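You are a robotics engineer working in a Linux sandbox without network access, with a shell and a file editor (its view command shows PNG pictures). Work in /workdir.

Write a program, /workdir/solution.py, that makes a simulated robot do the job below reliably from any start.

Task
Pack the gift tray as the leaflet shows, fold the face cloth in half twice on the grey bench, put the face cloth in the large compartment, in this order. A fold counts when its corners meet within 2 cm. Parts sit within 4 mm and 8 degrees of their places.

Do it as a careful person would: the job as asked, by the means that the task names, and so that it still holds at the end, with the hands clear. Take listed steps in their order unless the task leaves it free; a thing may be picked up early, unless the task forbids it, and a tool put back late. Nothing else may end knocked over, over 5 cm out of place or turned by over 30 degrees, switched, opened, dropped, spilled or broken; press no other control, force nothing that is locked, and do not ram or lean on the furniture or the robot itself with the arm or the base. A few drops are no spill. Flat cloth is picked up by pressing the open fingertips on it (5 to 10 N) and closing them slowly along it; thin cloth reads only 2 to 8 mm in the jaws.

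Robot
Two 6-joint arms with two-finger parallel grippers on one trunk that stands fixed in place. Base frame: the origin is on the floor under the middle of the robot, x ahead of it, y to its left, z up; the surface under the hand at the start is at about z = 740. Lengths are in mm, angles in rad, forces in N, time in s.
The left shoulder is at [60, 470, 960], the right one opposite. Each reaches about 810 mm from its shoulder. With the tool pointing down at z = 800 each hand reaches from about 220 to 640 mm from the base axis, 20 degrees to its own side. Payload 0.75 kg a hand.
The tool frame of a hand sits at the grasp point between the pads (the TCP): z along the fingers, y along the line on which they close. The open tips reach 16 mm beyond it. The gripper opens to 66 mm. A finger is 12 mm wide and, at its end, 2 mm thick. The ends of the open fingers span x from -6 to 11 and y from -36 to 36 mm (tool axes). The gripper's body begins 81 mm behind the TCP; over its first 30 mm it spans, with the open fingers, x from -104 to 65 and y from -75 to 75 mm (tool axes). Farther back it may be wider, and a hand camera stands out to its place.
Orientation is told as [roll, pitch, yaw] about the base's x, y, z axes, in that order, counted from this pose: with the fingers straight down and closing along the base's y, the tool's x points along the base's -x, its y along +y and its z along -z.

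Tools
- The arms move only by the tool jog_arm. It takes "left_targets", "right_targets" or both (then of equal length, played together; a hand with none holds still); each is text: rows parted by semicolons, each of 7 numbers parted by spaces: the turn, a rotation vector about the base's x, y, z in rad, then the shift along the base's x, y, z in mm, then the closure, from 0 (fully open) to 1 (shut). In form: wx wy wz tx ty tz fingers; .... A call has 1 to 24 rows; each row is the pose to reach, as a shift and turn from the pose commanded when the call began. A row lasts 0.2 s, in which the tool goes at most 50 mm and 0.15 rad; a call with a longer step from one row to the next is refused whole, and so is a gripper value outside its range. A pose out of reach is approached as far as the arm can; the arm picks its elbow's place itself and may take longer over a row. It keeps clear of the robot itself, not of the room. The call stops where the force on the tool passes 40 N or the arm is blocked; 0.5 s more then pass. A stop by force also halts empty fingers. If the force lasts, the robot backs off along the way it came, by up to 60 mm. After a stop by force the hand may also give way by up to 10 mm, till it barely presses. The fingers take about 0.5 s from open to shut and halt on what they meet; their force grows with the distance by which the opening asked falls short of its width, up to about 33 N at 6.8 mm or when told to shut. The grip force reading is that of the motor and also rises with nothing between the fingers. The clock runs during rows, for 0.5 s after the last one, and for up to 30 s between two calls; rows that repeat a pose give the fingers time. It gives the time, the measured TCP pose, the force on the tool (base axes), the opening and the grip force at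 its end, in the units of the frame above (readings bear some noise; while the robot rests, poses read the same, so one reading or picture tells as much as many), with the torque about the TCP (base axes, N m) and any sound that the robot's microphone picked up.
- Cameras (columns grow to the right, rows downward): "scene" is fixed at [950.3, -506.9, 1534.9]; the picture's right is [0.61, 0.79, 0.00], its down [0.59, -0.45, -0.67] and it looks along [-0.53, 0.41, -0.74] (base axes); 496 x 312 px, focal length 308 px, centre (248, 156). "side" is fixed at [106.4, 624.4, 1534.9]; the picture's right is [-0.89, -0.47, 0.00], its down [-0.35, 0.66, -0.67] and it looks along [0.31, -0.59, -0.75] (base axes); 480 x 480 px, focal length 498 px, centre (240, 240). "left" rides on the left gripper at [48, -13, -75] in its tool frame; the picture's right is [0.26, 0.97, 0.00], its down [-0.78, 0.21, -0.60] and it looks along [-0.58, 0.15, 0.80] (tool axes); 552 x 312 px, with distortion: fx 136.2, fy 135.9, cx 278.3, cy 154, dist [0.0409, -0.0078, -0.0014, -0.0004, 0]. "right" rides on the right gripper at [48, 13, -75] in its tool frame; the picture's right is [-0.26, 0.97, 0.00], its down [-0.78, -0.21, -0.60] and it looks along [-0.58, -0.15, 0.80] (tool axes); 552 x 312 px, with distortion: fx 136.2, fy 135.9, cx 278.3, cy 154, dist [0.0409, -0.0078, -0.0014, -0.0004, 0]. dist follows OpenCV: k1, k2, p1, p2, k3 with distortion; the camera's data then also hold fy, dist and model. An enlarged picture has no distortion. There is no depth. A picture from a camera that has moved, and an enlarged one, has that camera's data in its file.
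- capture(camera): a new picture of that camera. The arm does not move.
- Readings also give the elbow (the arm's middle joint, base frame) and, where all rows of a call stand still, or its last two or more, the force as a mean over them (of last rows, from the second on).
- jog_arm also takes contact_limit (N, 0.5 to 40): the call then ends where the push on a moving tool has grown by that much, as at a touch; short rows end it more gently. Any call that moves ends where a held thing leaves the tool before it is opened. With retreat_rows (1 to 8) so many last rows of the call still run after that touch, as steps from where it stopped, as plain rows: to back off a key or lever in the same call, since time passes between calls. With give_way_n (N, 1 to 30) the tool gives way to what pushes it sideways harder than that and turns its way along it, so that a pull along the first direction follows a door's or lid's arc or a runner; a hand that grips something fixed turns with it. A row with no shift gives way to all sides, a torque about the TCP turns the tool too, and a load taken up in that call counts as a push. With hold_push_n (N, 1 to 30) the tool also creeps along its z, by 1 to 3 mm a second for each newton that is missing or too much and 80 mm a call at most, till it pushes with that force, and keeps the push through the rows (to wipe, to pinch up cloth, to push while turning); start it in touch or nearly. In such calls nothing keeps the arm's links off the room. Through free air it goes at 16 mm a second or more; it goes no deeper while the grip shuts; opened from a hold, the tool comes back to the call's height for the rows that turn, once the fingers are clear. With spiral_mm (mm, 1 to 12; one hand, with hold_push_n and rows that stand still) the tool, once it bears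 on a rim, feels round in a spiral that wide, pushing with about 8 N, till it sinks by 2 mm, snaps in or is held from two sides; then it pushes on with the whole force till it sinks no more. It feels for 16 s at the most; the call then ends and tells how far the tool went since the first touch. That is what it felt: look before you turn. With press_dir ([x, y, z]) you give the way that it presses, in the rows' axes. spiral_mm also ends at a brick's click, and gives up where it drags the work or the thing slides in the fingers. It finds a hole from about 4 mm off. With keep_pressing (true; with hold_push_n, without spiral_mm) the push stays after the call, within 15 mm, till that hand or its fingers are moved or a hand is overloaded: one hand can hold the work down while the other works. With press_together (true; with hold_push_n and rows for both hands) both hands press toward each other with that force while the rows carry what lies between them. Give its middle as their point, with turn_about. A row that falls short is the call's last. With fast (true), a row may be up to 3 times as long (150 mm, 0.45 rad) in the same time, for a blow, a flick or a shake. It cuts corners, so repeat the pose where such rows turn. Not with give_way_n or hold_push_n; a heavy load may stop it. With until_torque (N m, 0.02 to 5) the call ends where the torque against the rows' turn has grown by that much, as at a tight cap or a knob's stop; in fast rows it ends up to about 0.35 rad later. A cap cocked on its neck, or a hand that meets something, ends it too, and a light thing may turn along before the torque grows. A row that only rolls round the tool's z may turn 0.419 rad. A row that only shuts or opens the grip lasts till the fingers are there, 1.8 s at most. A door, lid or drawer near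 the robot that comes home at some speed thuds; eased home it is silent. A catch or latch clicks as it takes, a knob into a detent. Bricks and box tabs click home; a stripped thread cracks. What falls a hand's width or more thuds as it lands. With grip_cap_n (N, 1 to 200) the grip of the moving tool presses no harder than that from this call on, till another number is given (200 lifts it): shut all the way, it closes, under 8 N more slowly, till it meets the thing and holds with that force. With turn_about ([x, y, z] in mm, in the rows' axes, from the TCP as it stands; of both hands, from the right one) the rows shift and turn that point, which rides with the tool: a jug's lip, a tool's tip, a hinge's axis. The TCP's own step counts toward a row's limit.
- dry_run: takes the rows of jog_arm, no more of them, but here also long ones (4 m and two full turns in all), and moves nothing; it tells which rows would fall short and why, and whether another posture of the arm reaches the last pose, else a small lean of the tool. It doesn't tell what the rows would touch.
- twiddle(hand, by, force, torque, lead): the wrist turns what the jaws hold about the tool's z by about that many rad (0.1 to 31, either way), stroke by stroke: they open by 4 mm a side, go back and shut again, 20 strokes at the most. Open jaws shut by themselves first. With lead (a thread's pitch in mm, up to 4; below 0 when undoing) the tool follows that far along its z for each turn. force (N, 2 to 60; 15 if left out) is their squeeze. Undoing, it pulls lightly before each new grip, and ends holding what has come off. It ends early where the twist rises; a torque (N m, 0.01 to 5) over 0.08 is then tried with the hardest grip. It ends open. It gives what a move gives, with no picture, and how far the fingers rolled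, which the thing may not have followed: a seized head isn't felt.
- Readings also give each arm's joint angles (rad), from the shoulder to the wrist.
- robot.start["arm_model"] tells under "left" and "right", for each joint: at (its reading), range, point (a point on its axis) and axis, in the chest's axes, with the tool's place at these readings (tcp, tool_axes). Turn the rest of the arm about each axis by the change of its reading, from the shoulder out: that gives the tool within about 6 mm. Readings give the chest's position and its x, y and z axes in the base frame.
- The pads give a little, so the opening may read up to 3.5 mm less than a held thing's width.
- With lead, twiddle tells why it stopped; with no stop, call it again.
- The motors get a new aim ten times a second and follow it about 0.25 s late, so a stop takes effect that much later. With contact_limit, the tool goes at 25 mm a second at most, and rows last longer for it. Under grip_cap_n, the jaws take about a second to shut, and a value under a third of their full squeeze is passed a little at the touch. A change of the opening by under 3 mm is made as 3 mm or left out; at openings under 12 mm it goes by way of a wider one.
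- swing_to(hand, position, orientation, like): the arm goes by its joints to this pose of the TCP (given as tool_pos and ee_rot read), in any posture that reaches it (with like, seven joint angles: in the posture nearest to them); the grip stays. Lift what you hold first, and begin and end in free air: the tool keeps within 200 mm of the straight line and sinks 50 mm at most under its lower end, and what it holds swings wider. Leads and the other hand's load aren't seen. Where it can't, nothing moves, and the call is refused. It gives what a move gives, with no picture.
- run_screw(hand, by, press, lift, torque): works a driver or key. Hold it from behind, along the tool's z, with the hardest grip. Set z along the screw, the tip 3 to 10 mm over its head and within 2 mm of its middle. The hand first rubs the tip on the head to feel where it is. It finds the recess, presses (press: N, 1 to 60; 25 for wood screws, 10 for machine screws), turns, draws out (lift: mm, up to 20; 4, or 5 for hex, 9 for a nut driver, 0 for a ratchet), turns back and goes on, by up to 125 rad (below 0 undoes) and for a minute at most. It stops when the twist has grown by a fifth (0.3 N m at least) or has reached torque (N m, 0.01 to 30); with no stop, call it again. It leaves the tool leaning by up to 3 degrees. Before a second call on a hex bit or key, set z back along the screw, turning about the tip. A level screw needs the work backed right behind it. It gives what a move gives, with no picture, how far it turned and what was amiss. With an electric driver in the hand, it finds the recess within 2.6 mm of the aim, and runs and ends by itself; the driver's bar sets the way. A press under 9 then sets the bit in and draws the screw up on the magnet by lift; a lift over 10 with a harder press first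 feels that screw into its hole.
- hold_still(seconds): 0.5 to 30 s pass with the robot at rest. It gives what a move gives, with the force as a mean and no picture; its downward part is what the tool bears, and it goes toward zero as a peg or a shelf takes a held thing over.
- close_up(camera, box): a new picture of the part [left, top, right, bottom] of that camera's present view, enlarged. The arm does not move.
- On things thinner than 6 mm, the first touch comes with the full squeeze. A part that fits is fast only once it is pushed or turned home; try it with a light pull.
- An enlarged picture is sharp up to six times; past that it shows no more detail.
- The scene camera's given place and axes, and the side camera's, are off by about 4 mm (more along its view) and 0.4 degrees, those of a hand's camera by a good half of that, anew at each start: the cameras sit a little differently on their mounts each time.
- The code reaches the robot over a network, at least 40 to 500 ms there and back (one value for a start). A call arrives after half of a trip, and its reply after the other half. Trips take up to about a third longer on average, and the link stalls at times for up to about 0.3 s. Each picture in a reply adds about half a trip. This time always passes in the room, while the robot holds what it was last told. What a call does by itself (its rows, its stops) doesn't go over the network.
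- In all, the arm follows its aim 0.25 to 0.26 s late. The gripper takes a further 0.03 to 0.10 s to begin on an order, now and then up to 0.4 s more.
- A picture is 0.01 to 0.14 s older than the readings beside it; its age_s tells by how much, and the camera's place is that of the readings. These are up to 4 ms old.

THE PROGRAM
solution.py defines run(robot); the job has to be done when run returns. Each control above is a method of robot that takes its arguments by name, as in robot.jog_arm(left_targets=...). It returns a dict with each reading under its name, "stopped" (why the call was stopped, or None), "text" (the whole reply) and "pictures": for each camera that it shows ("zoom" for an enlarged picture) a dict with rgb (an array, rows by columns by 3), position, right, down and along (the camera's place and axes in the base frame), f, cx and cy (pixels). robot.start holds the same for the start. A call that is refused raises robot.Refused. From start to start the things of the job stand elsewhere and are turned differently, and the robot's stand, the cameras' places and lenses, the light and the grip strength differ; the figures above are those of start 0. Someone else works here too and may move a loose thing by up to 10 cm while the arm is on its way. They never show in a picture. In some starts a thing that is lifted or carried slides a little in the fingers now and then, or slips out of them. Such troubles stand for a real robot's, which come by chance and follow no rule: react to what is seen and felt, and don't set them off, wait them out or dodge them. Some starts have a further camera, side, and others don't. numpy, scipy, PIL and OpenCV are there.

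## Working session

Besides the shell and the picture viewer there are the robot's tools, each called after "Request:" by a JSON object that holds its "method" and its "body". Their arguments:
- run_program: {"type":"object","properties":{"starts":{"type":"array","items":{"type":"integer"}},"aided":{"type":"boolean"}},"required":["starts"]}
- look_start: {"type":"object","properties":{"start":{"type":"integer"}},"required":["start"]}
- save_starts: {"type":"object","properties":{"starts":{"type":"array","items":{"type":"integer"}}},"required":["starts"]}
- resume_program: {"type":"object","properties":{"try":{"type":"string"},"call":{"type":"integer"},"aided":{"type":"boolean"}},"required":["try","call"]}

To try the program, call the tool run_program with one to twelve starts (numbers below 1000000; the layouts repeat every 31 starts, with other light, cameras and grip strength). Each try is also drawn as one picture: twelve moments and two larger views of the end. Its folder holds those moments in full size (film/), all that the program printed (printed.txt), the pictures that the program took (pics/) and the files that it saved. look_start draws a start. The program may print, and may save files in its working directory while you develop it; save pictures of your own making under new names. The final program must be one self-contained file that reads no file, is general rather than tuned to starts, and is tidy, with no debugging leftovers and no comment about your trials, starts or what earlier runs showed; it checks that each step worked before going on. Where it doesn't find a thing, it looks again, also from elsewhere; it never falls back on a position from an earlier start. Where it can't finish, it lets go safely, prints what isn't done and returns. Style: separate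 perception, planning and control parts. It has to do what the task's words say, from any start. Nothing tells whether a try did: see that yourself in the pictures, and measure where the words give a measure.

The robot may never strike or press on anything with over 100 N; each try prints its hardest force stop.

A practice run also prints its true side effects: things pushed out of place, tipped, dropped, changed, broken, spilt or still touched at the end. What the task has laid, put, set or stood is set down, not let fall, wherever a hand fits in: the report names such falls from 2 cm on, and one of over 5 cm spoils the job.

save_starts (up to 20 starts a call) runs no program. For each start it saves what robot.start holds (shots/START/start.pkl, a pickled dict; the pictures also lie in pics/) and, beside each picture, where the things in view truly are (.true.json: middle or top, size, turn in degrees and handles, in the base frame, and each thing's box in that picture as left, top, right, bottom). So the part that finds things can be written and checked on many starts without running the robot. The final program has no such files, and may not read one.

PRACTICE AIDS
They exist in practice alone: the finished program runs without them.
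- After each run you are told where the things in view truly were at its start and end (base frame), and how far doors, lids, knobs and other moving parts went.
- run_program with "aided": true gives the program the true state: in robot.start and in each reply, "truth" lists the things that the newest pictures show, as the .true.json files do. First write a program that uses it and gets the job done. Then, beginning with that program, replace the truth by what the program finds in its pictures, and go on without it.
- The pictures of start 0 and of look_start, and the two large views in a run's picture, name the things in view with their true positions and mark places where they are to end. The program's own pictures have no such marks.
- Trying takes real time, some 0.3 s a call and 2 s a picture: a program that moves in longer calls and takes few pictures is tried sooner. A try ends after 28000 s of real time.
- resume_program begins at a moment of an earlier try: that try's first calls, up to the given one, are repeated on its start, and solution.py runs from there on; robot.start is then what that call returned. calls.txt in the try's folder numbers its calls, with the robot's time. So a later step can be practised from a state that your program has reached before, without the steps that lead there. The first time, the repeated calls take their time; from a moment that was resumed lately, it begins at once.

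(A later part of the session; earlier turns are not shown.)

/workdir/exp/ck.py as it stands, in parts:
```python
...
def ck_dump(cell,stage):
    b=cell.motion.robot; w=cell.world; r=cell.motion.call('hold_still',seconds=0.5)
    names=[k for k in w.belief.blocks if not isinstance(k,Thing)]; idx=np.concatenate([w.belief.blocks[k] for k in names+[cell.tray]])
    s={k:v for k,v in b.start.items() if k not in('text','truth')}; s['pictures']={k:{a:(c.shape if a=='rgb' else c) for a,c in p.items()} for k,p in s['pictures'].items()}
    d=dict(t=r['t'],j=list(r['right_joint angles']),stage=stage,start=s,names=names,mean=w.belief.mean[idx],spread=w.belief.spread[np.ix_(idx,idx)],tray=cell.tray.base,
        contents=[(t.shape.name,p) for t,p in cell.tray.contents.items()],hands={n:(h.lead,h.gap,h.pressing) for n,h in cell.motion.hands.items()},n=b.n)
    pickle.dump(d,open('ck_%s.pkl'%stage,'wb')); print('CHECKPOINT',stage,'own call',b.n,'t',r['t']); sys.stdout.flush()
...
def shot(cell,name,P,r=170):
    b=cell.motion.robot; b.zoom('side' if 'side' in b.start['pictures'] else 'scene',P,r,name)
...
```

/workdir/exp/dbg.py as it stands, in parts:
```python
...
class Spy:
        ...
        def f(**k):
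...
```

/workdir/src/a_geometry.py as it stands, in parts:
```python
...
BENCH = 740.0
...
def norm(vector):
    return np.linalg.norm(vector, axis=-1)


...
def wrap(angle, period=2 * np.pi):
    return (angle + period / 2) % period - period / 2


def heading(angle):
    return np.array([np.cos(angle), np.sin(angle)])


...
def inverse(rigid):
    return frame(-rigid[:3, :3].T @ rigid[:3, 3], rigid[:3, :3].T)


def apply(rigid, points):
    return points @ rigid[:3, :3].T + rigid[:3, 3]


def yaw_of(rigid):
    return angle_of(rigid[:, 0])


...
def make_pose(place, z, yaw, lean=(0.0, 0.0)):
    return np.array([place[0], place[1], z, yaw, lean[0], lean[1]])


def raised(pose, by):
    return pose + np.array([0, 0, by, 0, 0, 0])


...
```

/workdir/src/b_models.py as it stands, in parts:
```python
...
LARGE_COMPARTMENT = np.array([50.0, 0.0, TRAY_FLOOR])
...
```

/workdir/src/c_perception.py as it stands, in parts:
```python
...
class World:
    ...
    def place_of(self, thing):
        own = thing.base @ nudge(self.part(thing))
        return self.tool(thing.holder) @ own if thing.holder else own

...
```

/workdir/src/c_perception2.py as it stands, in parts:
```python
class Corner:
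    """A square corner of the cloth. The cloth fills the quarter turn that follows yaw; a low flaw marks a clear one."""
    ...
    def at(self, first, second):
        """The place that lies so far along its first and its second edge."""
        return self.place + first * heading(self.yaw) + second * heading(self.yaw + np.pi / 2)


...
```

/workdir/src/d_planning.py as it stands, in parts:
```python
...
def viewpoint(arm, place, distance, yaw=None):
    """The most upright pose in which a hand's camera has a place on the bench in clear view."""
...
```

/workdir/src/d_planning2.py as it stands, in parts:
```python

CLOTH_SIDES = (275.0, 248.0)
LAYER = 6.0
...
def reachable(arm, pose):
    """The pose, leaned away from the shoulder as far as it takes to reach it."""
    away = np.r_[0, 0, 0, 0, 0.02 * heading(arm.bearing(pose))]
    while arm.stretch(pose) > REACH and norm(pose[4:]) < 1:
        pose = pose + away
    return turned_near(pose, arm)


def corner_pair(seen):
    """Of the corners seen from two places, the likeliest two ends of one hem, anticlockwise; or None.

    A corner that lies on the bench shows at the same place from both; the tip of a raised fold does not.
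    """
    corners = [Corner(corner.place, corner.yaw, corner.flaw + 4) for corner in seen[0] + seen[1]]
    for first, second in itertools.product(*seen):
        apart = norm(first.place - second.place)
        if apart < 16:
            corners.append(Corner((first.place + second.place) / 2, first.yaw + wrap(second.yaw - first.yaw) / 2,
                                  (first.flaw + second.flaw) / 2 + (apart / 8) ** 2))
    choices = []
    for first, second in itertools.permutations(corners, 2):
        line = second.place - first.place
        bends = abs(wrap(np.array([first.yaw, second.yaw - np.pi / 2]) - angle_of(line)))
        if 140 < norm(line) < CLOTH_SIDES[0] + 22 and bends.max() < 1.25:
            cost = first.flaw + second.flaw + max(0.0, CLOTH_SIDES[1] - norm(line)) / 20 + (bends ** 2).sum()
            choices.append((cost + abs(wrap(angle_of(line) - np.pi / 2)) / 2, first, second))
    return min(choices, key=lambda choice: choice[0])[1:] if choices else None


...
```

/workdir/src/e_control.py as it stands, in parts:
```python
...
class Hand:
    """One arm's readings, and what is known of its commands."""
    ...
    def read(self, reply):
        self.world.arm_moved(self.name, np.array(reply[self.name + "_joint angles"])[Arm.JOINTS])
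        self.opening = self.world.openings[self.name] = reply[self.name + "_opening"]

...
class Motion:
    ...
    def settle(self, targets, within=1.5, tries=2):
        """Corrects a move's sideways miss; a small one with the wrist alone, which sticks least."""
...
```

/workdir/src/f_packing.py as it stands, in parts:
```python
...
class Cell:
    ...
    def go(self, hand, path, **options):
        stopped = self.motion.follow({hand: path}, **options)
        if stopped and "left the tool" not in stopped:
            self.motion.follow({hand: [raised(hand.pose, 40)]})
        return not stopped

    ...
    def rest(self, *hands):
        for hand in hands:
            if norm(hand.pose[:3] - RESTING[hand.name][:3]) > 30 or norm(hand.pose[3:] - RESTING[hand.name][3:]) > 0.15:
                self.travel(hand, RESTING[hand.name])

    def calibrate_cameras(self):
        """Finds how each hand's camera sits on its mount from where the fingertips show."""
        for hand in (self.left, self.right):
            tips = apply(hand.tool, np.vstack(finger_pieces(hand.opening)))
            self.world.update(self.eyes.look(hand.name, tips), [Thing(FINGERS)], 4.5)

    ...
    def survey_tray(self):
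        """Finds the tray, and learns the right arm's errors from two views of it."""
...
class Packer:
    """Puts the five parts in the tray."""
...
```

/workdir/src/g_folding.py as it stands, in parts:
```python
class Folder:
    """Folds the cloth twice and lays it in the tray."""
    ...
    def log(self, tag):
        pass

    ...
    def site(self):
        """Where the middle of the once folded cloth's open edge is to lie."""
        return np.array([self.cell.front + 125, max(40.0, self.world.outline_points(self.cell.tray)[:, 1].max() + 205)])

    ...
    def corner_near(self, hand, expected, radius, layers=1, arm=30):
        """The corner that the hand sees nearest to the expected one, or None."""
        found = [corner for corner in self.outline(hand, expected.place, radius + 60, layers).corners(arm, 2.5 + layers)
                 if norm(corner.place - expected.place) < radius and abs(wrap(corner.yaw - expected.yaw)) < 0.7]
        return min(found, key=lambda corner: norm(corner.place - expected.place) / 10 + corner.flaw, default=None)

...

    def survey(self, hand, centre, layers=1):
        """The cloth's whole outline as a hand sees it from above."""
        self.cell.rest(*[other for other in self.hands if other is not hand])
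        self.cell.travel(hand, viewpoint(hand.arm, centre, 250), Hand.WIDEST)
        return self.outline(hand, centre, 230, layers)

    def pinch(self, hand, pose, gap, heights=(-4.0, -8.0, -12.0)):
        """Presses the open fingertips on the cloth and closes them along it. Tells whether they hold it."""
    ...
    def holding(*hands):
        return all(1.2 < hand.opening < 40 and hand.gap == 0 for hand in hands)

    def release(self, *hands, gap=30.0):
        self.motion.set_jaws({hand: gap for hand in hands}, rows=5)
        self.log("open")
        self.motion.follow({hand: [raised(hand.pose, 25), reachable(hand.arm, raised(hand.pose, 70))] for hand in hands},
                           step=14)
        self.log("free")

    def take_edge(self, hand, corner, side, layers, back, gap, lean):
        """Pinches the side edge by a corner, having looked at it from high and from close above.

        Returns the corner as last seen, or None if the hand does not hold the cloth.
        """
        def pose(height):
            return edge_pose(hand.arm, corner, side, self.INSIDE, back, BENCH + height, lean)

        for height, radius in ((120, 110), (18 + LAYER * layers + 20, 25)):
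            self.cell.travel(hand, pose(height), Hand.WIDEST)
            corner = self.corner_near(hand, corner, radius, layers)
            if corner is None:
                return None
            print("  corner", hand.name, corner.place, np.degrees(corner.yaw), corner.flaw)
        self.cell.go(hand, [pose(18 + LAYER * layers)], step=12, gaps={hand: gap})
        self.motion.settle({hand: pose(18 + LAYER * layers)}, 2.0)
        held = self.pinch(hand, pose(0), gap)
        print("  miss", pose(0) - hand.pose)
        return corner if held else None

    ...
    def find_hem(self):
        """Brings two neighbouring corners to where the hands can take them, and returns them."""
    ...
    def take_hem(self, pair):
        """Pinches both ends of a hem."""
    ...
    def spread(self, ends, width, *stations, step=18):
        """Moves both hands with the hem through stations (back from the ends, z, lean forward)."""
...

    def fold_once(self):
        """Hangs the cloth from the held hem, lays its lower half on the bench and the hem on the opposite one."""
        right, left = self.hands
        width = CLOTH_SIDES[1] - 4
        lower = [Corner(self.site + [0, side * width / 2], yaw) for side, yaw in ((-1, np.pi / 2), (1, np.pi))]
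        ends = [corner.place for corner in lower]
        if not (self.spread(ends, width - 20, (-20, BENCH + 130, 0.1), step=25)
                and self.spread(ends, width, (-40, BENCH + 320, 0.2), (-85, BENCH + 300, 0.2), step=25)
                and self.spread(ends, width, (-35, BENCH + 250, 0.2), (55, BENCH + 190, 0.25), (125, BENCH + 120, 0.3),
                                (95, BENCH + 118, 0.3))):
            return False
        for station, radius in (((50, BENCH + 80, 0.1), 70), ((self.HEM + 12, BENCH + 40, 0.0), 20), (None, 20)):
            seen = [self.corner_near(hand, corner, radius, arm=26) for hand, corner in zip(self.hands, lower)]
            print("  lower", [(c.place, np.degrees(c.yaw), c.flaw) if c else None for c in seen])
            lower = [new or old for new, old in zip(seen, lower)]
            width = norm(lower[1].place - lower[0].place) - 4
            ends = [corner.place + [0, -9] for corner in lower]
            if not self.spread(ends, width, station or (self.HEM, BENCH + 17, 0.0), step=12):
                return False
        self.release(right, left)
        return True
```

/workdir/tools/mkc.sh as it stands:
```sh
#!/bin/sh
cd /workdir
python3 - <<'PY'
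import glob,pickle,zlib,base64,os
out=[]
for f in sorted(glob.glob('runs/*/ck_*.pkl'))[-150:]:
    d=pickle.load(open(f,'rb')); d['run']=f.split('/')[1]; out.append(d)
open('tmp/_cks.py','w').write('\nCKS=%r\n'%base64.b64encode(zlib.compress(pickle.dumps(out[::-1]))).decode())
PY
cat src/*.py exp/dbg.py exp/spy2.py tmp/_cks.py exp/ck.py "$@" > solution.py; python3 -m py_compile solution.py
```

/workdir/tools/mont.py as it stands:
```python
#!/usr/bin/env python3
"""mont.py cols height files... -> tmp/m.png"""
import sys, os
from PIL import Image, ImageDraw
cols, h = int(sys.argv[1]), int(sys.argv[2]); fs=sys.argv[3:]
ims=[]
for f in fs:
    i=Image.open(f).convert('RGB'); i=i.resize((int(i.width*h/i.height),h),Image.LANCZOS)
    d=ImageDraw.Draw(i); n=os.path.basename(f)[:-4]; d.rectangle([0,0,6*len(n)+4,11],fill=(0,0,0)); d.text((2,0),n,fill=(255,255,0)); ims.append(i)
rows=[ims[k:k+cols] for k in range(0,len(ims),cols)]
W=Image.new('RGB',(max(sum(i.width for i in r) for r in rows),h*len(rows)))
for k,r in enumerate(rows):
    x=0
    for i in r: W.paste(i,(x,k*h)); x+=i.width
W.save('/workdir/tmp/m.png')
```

View /workdir/tmp/m.png

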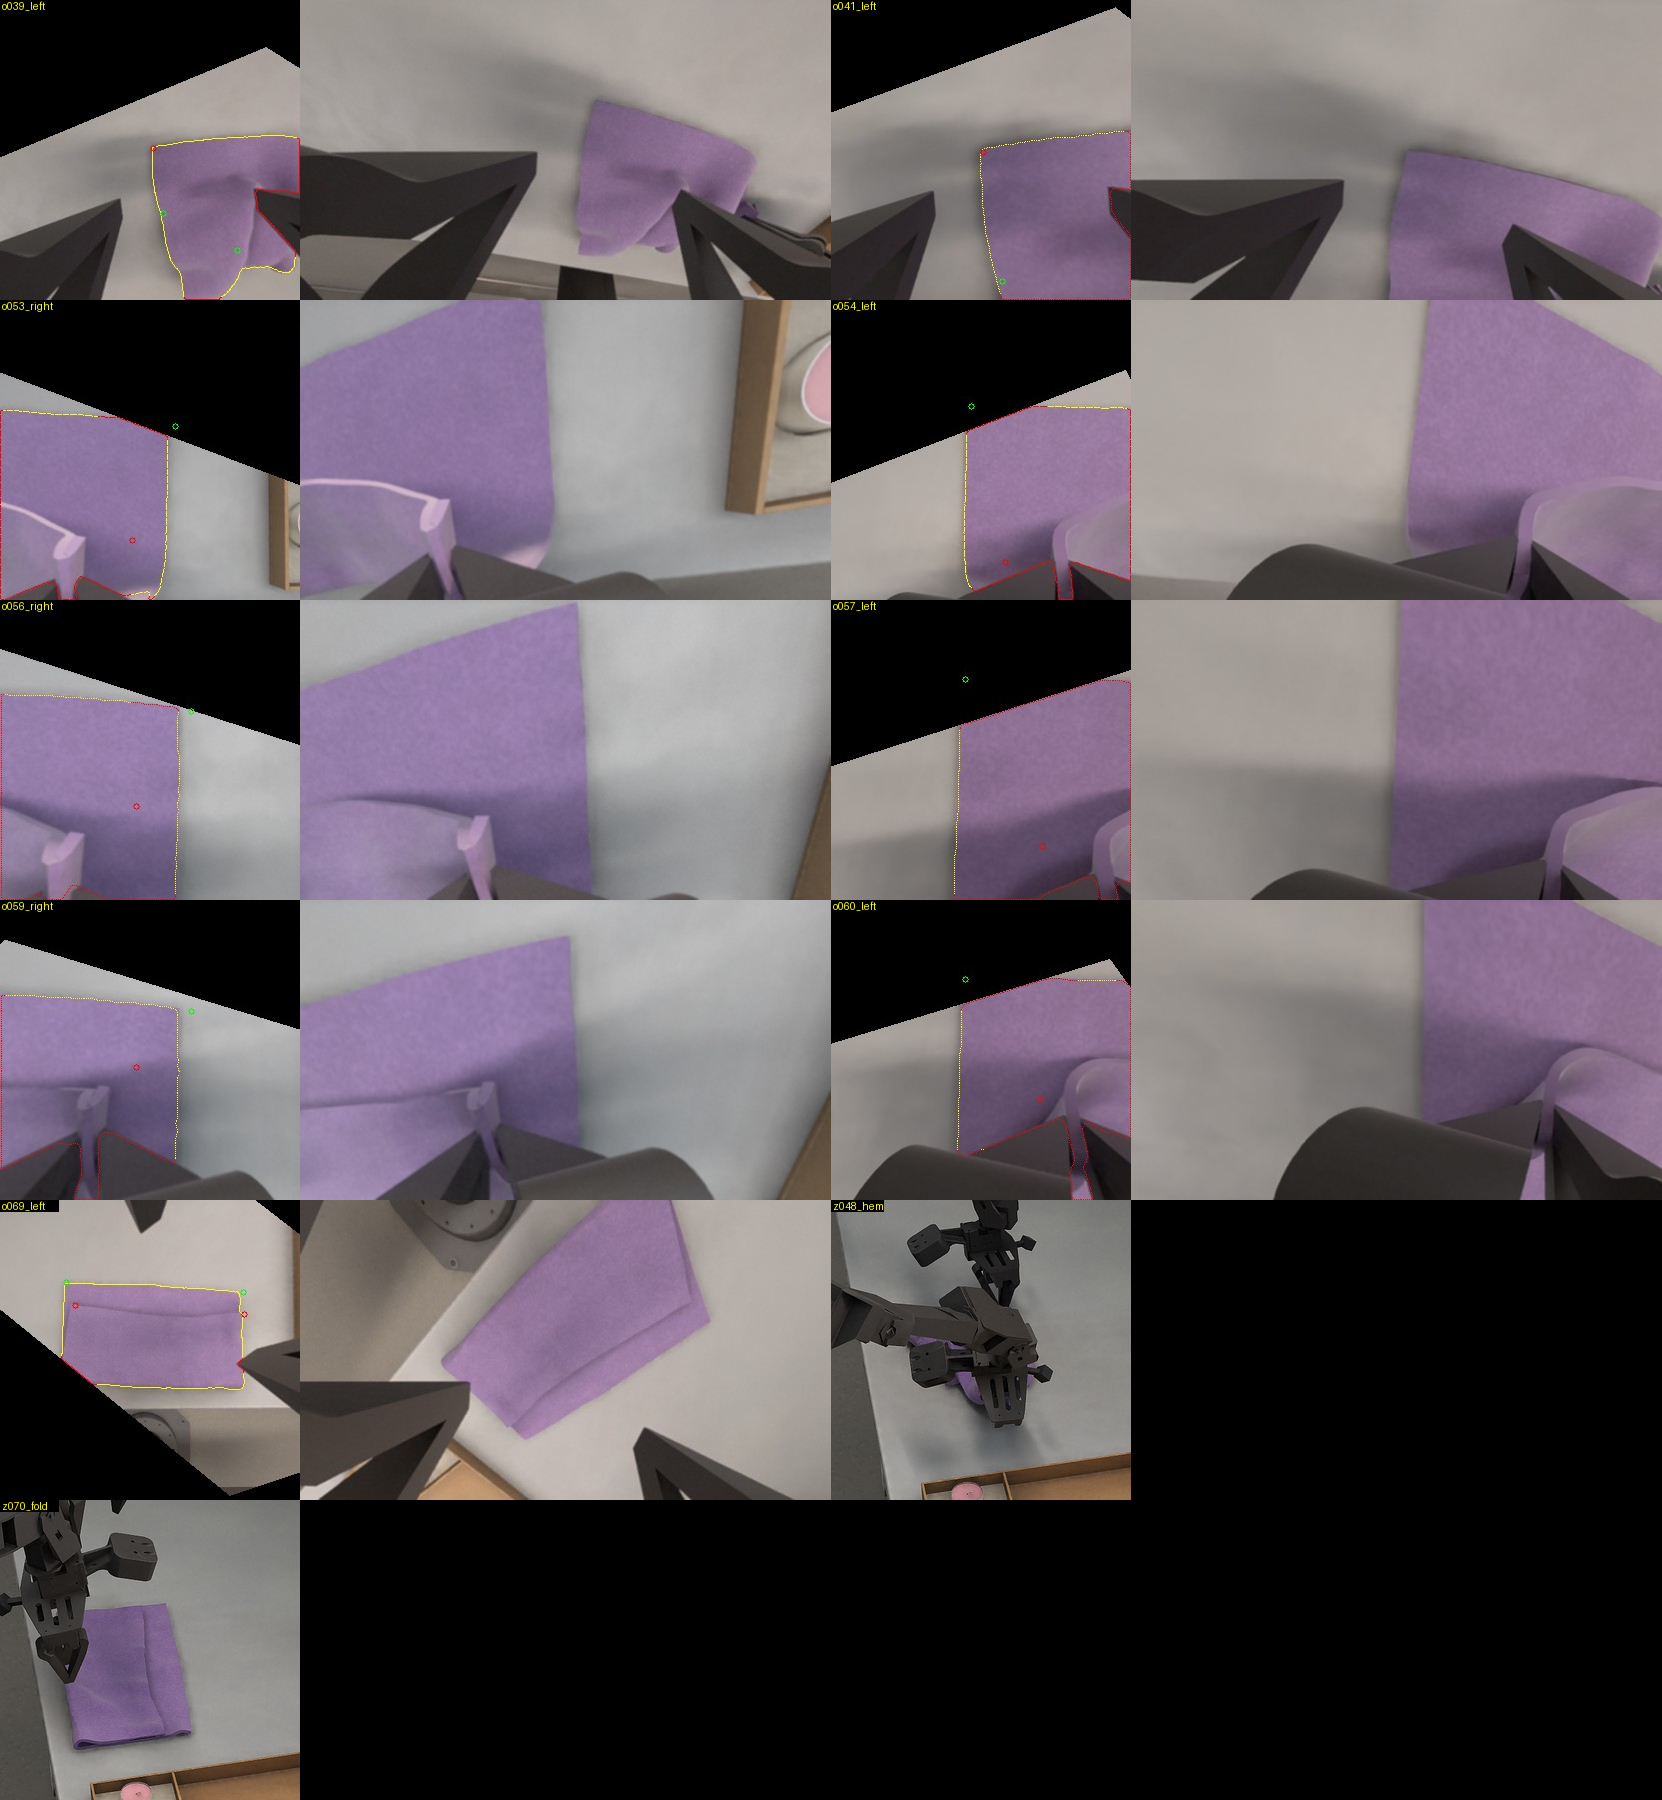

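```bash
cd /workdir && python3 - <<'EOF'
p='/workdir/src/d_planning2.py'; s=open(p).read()
s=s.replace('CLOTH_SIDES = (275.0, 248.0)','CLOTH = 272.0').replace('CLOTH_SIDES[0] + 22','CLOTH + 25').replace('CLOTH_SIDES[1] - norm(line)','CLOTH - 25 - norm(line)')
open(p,'w').write(s)
p='/workdir/src/c_perception2.py'; s=open(p).read()
s+='''
    def box(self):
        """The corners of the least rectangle round the outline, anticlockwise from the far right one, and its sides."""
        centre, sides, degrees = cv2.minAreaRect(self.points.astype(np.float32))
        yaw = wrap(np.radians(degrees), np.pi / 2)
        sides = np.array(sides if abs(wrap(np.radians(degrees) - yaw, np.pi)) < 1 else sides[::-1])
        corners = [Corner(centre + x * sides[0] / 2 * heading(yaw) + y * sides[1] / 2 * heading(yaw + np.pi / 2),
                          yaw + (k + 1) * np.pi / 2) for k, (x, y) in enumerate(((1, -1), (1, 1), (-1, 1), (-1, -1)))]
        return corners, sides
'''
open(p,'w').write(s)
p='/workdir/src/g_folding.py'; s=open(p).read()
s=s.replace('self.cell.front + 125','self.cell.front + 135')
s=s.replace('''    def survey(self, hand, centre, layers=1):''','''    def survey(self, hand, centre, layers=1, yaw=None):''').replace('viewpoint(hand.arm, centre, 250), Hand.WIDEST)','viewpoint(hand.arm, centre, 250, yaw), Hand.WIDEST)')
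s=s.replace('''def take_edge(self, hand, corner, side, layers, back, gap, lean):''','''def take_edge(self, hand, corner, side, layers, back, gap, lean, heights=(-4.0, -8.0, -12.0)):''').replace('self.pinch(hand, pose(0), gap)','self.pinch(hand, pose(0), gap, heights)')
a=s.index('    def fold_once')
s=s[:a]+'''    def fold_once(self):
        """Hangs the cloth from the held hem, lays its lower half on the bench and the hem on the opposite one."""
        right, left = self.hands
        width = CLOTH - 8
        lower = [Corner(self.site + [0, side * CLOTH / 2], yaw) for side, yaw in ((-1, np.pi / 2), (1, np.pi))]
        ends = [corner.place for corner in lower]
        if not (self.spread(ends, width - 35, (-15, BENCH + 130, 0.1), step=25)
                and self.spread(ends, width, (-30, BENCH + 325, 0.2), (-57, BENCH + 305, 0.2), step=25)
                and self.spread(ends, width, (-7, BENCH + 250, 0.2), (83, BENCH + 190, 0.2), (150, BENCH + 120, 0.2),
                                (110, BENCH + 120, 0.2), (60, BENCH + 85, 0.25))):
            return False
        for station, radius in (((self.HEM + 12, BENCH + 45, 0.1), 70), (None, 30)):
            seen = [self.corner_near(hand, corner, radius, arm=26) for hand, corner in zip(self.hands, lower)]
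            print("  lower", [(c.place, np.degrees(c.yaw), c.flaw) if c else None for c in seen])
            lower = [new or old for new, old in zip(seen, lower)]
            width = min(norm(lower[1].place - lower[0].place), CLOTH + 12) - 4
            ends = [corner.place + [0, -9] for corner in lower]
            if not self.spread(ends, width, station or (self.HEM, BENCH + 17, 0.0), step=12):
                return False
        self.release(right, left)
        return True

    def fold_twice(self, corners):
        """Lays the left end of the once folded cloth on its right end."""
        hand, back = self.cell.left, 40.0
        if not self.take_edge(hand, corners[1], 1, 2, back, 40.0, 0.12):
            return False
        start, end = hand.pose, corners[0]

        def over(share, height):
            goal = end.at(27, back)
            yaw = start[3] + min(1.0, share) * wrap(end.yaw + np.pi / 2 - start[3])
            return reachable(hand.arm, make_pose(start[:2] + share * (goal - start[:2]), BENCH + height, yaw))

        for stations, radius in ((((0.05, 60), (0.25, 102), (0.5, 118)), 45), (((0.8, 92),), 20), (((0.95, 55), (1, 26)), 0)):
            moved = self.cell.go(hand, [over(*station) for station in stations], step=13)
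            self.log("arc")
            if not (moved and self.holding(hand)):
                return False
            if radius:
                seen = self.corner_near(hand, end, radius, 2)
                print("  end", seen and (seen.place, np.degrees(seen.yaw), seen.flaw))
                end = seen or end
        self.motion.settle({hand: over(1, 26)}, 3.0, 1)
        self.release(hand)
        return True

    def stow(self, corners, sides):
        """Draws the folded cloth by its open end over the tray's wall into the large compartment."""
        cell, hand = self.cell, self.cell.right
        if not self.take_edge(hand, corners[0], -1, 4, sides[0] / 2 - 8, 46.0, 0.3, (0.0, -4.0, -8.0)):
            return False
        start, tray = hand.pose, self.world.place_of(cell.tray)
        here = apply(inverse(tray), start[:3])[1]

        def along(y, height):
            yaw = yaw_of(tray) + np.pi
            place = apply(tray, LARGE_COMPARTMENT + [8, y, 0])
            return reachable(hand.arm, make_pose(place, BENCH + height, yaw, 0.3 * heading(yaw - np.pi / 2)))

        for path in ([raised(start, 25), along(max(here, 165), 35)], [along(125, 55), along(-35, 55)], [along(-58, 20)]):
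            moved = cell.go(hand, path, step=13)
            self.log("stow")
            if not (moved and self.holding(hand)):
                return False
        self.release(hand, gap=45.0)
        return True
'''
open(p,'w').write(s)
EOF
cat > exp/f1.py <<'EOF'
@staged
def run(cell,stage):
    order=[None,'packed','arranged','hem','once','twice']; k=order.index(stage); f=Folder(cell); L,R=cell.left,cell.right
    if k<1:
        cell.calibrate_cameras(); cell.survey_tray(); Packer(cell).run(); cell.rest(L,R); ck_dump(cell,'packed')
    if k<3:
        pair=f.find_hem()
        if not f.take_hem(pair): print('HEM FAILED'); return
        ck_dump(cell,'hem')
    if k<4:
        if not f.fold_once(): print('FOLD1 FAILED'); return
        ck_dump(cell,'once')
    if k<5:
        o=f.survey(L,f.site-[68,0],2,np.pi); shot(cell,'once',(*f.site-[68,0],750),170); c,s=o.box(); print('BOX',s,o.area/s.prod(),[(x.place,x.flaw) for x in o.corners(30,4.5)]); f.log('ONCE')
        if not f.fold_twice(c): print('FOLD2 FAILED'); return
        ck_dump(cell,'twice')
    o=f.survey(R,f.site-[68,68],4,np.pi); shot(cell,'twice',(*f.site-[68,68],750),120); c,s=o.box(); print('BOX',s,o.area/s.prod(),[(x.place,x.flaw) for x in o.corners(30,6.5)]); f.log('TWICE')
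    if not f.stow(c,s): print('STOW FAILED'); return
    P=apply(cell.world.place_of(cell.tray),LARGE_COMPARTMENT)
    o=f.survey(R,P[:2],4,np.pi); shot(cell,'end',P,150); c,s=o.box(); print('BOX',s,o.area/s.prod()); f.log('END'); cell.rest(L,R)
EOF
cat > tools/show.sh <<'EOF'
#!/bin/sh
cd /workdir; r=${1:-$(ls -d runs/* | tail -1)}; sed -n '/CHECKPOINT packed\|RESUMED/,$p' $r/out.txt | sed 's/np.float64//g; s/array//g; s/\([0-9]\.[0-9][0-9]\)[0-9]*/\1/g' | cut -c1-250
EOF
chmod +x tools/show.sh; tools/mkc.sh exp/f1.py
```

```text
(no output)
```

Request:
{"method": "resume_program", "body": {"try": "020_start14", "call": 379, "aided": true}}

```text
start 14: the program ran to its end; ended at 564 s after 55 calls; force stops 0; side effects: face cloth is still touched; picture: runs/021_start14/film.png
truly, at the start (base frame, mm): soap dish middle [422.0, 76.0, 749.0], turned -70.0 degrees; slatted rack middle [348.0, 407.0, 751.0], turned -141.0 degrees; guest soap middle [583.0, 315.0, 751.0], turned 39.0 degrees; tea light middle [414.0, 229.0, 752.0], turned -108.0 degrees; tea light middle [451.0, 541.0, 752.0], turned 50.0 degrees; face cloth middle [582.0, 5.0, 763.0], its own corners [[588.0, 81.0, 746.0], [537.0, -3.0, 743.0], [613.0, -132.0, 743.0], [651.0, 85.0, 744.0]], 31% lying open; grey bench top [682.0, -2.0, 740.0], turned -90.0 degrees; large compartment top [527.0, -302.0, 744.0], turned -90.0 degrees; gift tray middle [477.0, -302.0, 754.0], turned -90.0 degrees
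truly, at the end (base frame, mm): soap dish middle [362.0, -317.0, 753.0], turned -97.0 degrees; slatted rack middle [364.0, -316.0, 759.0], turned 83.0 degrees; guest soap middle [363.0, -316.0, 782.0], turned -97.0 degrees; tea light middle [354.0, -396.0, 756.0], turned -147.0 degrees; tea light middle [373.0, -236.0, 756.0], turned -16.0 degrees; face cloth middle [516.0, -217.0, 788.0], its own corners [[584.0, -243.0, 818.0], [580.0, -267.0, 800.0], [589.0, -270.0, 813.0], [594.0, -259.0, 830.0]], 19% lying open; grey bench top [682.0, -2.0, 740.0], turned -90.0 degrees; large compartment top [506.0, -333.0, 744.0], turned -97.0 degrees; gift tray middle [457.0, -327.0, 754.0], turned -97.0 degrees; gift leaflet middle [912.0, -89.0, 873.0], turned -78.0 degrees
```

```bash
cd /workdir; r=$(ls -d runs/* | tail -1); tools/show.sh; python3 tools/mont.py 2 280 $r/o*.jpg $r/z*.png
```

```text
RESUMED 020_start14 hem 475.7 475.7
spread   n1 t478 [[422, 143, 749], [378, 59, 744], [486, -58, 869], [465, 133, 886]] 0.31 886.0 | l [465.2 130.3 865.9] o2.9 Fz-2 | r [465.4 -47.  866. ] o3.9 Fz-4
spread   n2 t480 [[521, 167, 803], [471, -93, 812], [529, -80, 1053], [506, 152, 1071]] 0.19 1071.0 | l [ 509.6  147.5 1050.1] o2.9 Fz-4 | r [ 508.9  -67.8 1048. ] o4.1 Fz2
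spread   n4 t487 [[449, 164, 744], [430, -109, 744], [409, -79, 839], [385, 151, 849]] 0.5 849.0 | l [388.7 148.2 829.2] o2.9 Fz0 | r [391.2 -69.1 833.6] o4.1 Fz1
  lower [(([ 431.45, -103.07]), (86.06), (0.50)), (([448.44, 166.62]), (179.29), (0.09))]
spread   n7 t489 [[449, 164, 744], [429, -109, 744], [421, -95, 785], [418, 136, 803]] 0.51 803.0 | l [417.6 133.1 783.3] o2.9 Fz1 | r [402.5 -83.6 782.5] o4.1 Fz2
  lower [(([ 431.04, -102.2 ]), (86.09), (0.55)), (([449.65, 165.4 ]), (176.63), (0.17))]
spread   n10 t490 [[449, 164, 744], [430, -109, 744], [436, -96, 758], [434, 135, 776]] 0.51 776.0 | l [431.5 132.2 756.1] o2.7 Fz2 | r [417.  -84.6 757.6] o3.9 Fz1
open     n11 t492 [[449, 164, 744], [430, -109, 744], [434, -106, 761], [434, 145, 776]] 0.51 776.0 | l [431.9 131.6 755.6] o29.8 Fz2 | r [419.1 -84.9 757.7] o29.8 Fz2
free     n12 t494 [[449, 164, 744], [430, -109, 743], [432, -116, 751], [449, 156, 758]] 0.51 758.0 | l [434.1 134.4 820.9] o29.8 Fz-4 | r [417.7 -86.5 819.8] o29.8 Fz-5
CHECKPOINT once own call 13 t 495.1
BOX [141.14 285.2 ] 0.96 [(([ 435.24, -114.  ]), (0.43)), (([310.32, 177.46]), (0.88)), (([ 296.41, -109.17]), (0.98)), (([450.07, 164.55]), (7.88))]
ONCE     n18 t504 [[449, 164, 744], [430, -109, 743], [432, -116, 751], [449, 156, 758]] 0.51 758.0 | l [369.3  37.2 990.5] o65.6 Fz-5 | r [ 299.7 -289.6 1032.9] o29.8 Fz1
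  corner left [449.71 165.65] 179.07 0.10
  corner left [449.91 165.39] 178.36 0.09
down     n25 t512 [[450, 163, 744], [430, -109, 743], [432, -116, 751], [448, 154, 761]] 0.51 761.0 | l [412.1 156.5 740.5] o39.6 Fz6 | r [ 299.  -290.5 1032.3] o29.8 Fz0
down     n26 t513 [[450, 163, 744], [430, -109, 743], [432, -116, 751], [448, 154, 761]] 0.51 761.0 | l [412.2 156.5 740.4] o39.6 Fz13 | r [ 298.9 -290.6 1032.9] o29.8 Fz1
pinched  n28 t517 [[440, 142, 755], [434, -100, 743], [437, -105, 751], [434, 141, 773]] 0.49 773.0 | l [412.2 151.1 741.6] o6.6 Fz12 | r [ 298.9 -290.6 1032.9] o29.8 Fz0
  miss [-2.49  7.42 -1.57  0.01 -0.02  0.02]
arc      n29 t521 [[436, 31, 867], [435, -99, 743], [437, -105, 751], [430, 21, 889]] 0.31 889.0 | l [406.   31.1 859.4] o4.8 Fz-2 | r [ 298.6 -290.9 1033.1] o29.8 Fz0
  end (([ 437.98, -104.59]), (83.86), (0.18))
arc      n31 t523 [[433, -31, 838], [435, -99, 743], [437, -105, 751], [426, -36, 860]] 0.28 860.0 | l [403.  -29.3 829.1] o4.8 Fz-1 | r [ 298.6 -290.9 1033.1] o29.8 Fz0
  end (([ 438.83, -104.68]), (86.22), (0.55))
arc      n33 t525 [[429, -70, 774], [434, -99, 743], [436, -104, 751], [420, -74, 796]] 0.26 796.0 SPREAD 35 | l [399.4 -69.2 761.5] o4.8 Fz3 | r [ 298.6 -290.9 1033.1] o29.8 Fz-0
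open     n35 t528 [[431, -81, 773], [433, -105, 743], [434, -111, 752], [425, -95, 794]] 0.26 794.0 SPREAD 30 | l [399.9 -77.9 763.6] o30.1 Fz0 | r [ 298.6 -290.9 1033.4] o29.8 Fz0
free     n36 t530 [[430, -95, 763], [433, -105, 743], [435, -111, 749], [433, -117, 754]] 0.27 790.0 SPREAD 22 | l [398.7 -77.6 825.9] o30.1 Fz-4 | r [ 298.9 -291.3 1033.5] o29.8 Fz-0
CHECKPOINT twice own call 37 t 531.0
BOX [140.26 149.61] 0.94 [(([ 433.03, -114.17]), (0.18)), (([449.41,  35.17]), (0.27)), (([296.23, -92.58]), (0.56)), (([313.64,  42.18]), (1.19))]
TWICE    n43 t545 [[430, -95, 763], [433, -105, 743], [435, -111, 749], [433, -117, 754]] 0.27 791.0 SPREAD 22 | r [363.4 -32.6 980.6] o64.9 Fz-5
  corner right [ 433.28 -111.17] 80.08 0.07
  corner right [ 434.11 -110.84] 79.99 0.06
down     n50 t553 [[428, -96, 762], [433, -105, 743], [435, -111, 749], [433, -117, 754]] 0.27 783.0 SPREAD 22 | r [373.7 -92.  748.7] o46.6 Fz16
pinched  n52 t556 [[429, -107, 763], [433, -119, 743], [434, -125, 750], [430, -130, 761]] 0.25 784.0 SPREAD 23 | r [379.5 -88.8 750.8] o9.9 Fz13
  miss [ -5.22  -3.36 -10.81  -0.    -0.02  -0.02]
stow     n53 t560 [[569, -67, 768], [574, -84, 744], [583, -81, 756], [587, -79, 771]] 0.24 790.0 SPREAD 22 | r [524.6 -93.5 772. ] o8.2 Fz1
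NOTE 54 right hand out of reach, approached as far as the arm can: row 14 (row 14: joint 6 at its end (1 is at the shoulder); short by 15.0 mm and 0.01 rad)
stow     n55 t564 [[584, -243, 818], [581, -267, 800], [589, -270, 813], [594, -259, 830]] 0.19 849.0 SPREAD 27 | r [ 531.2 -241.   835.6] o8.2 Fz-5
STOW FAILED
real 276 sim 564
```

View /workdir/tmp/m.png

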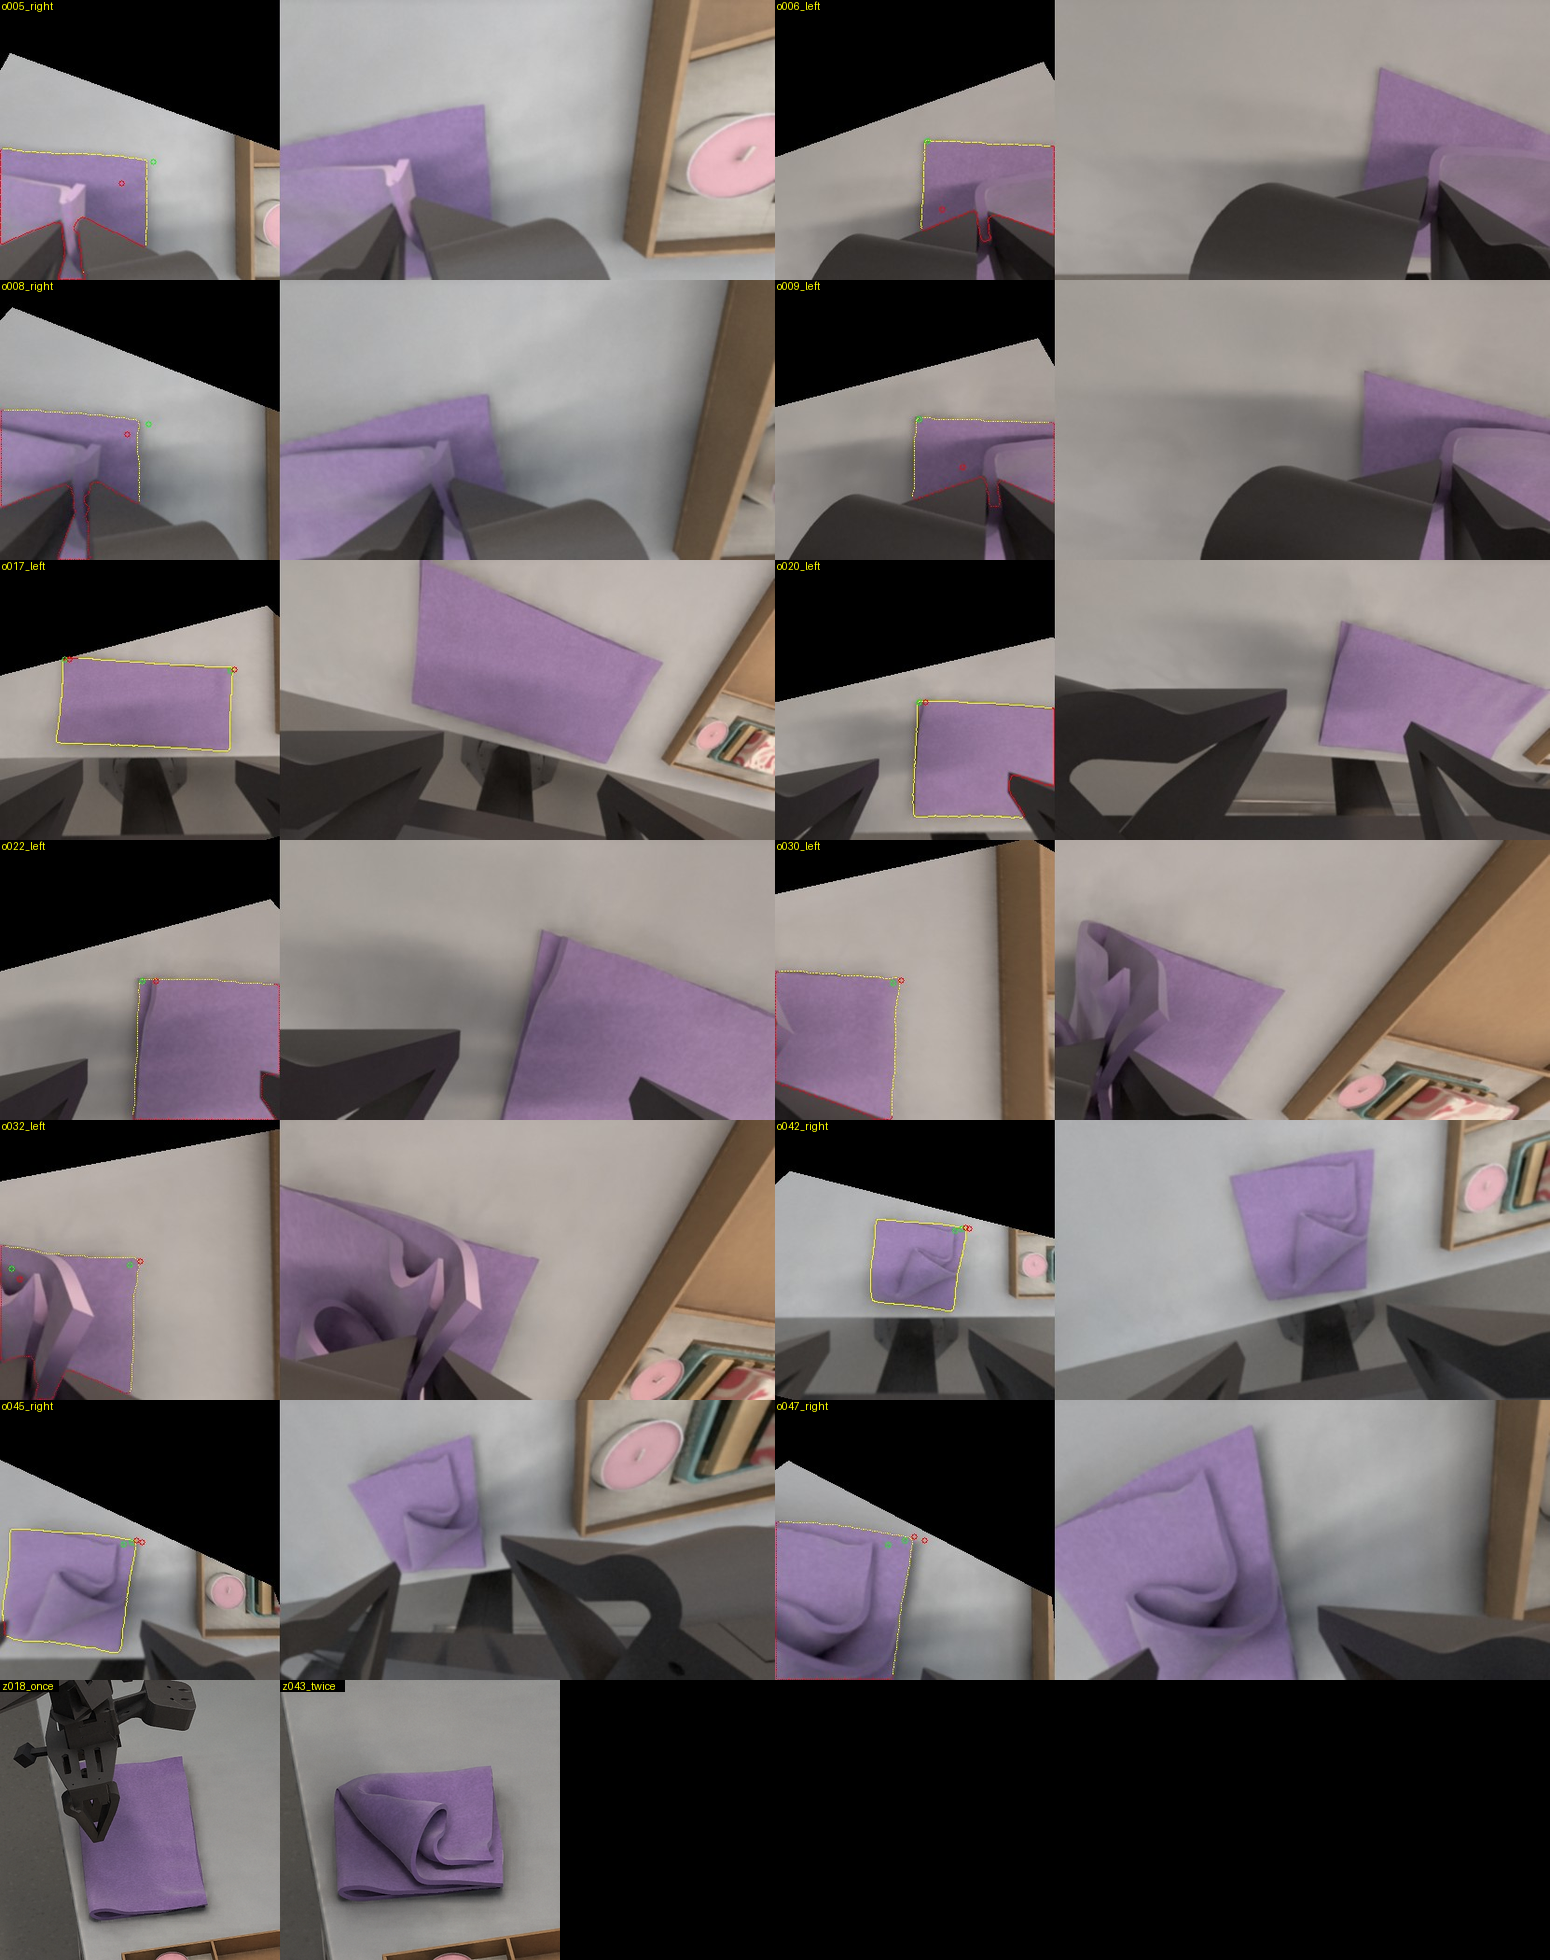

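```bash
cd /workdir && ls runs/021_start14/film; python3 tools/mont.py 4 330 runs/017_start15/z0{09,11,15,22}*.png $(ls runs/021_start14/film/* | tail -6)
```

```text
00_397s.png
01_418s.png
02_418s.png
03_441s.png
04_465s.png
05_465s.png
06_490s.png
07_490s.png
08_516s.png
09_545s.png
10_545s.png
11_564s.png
```

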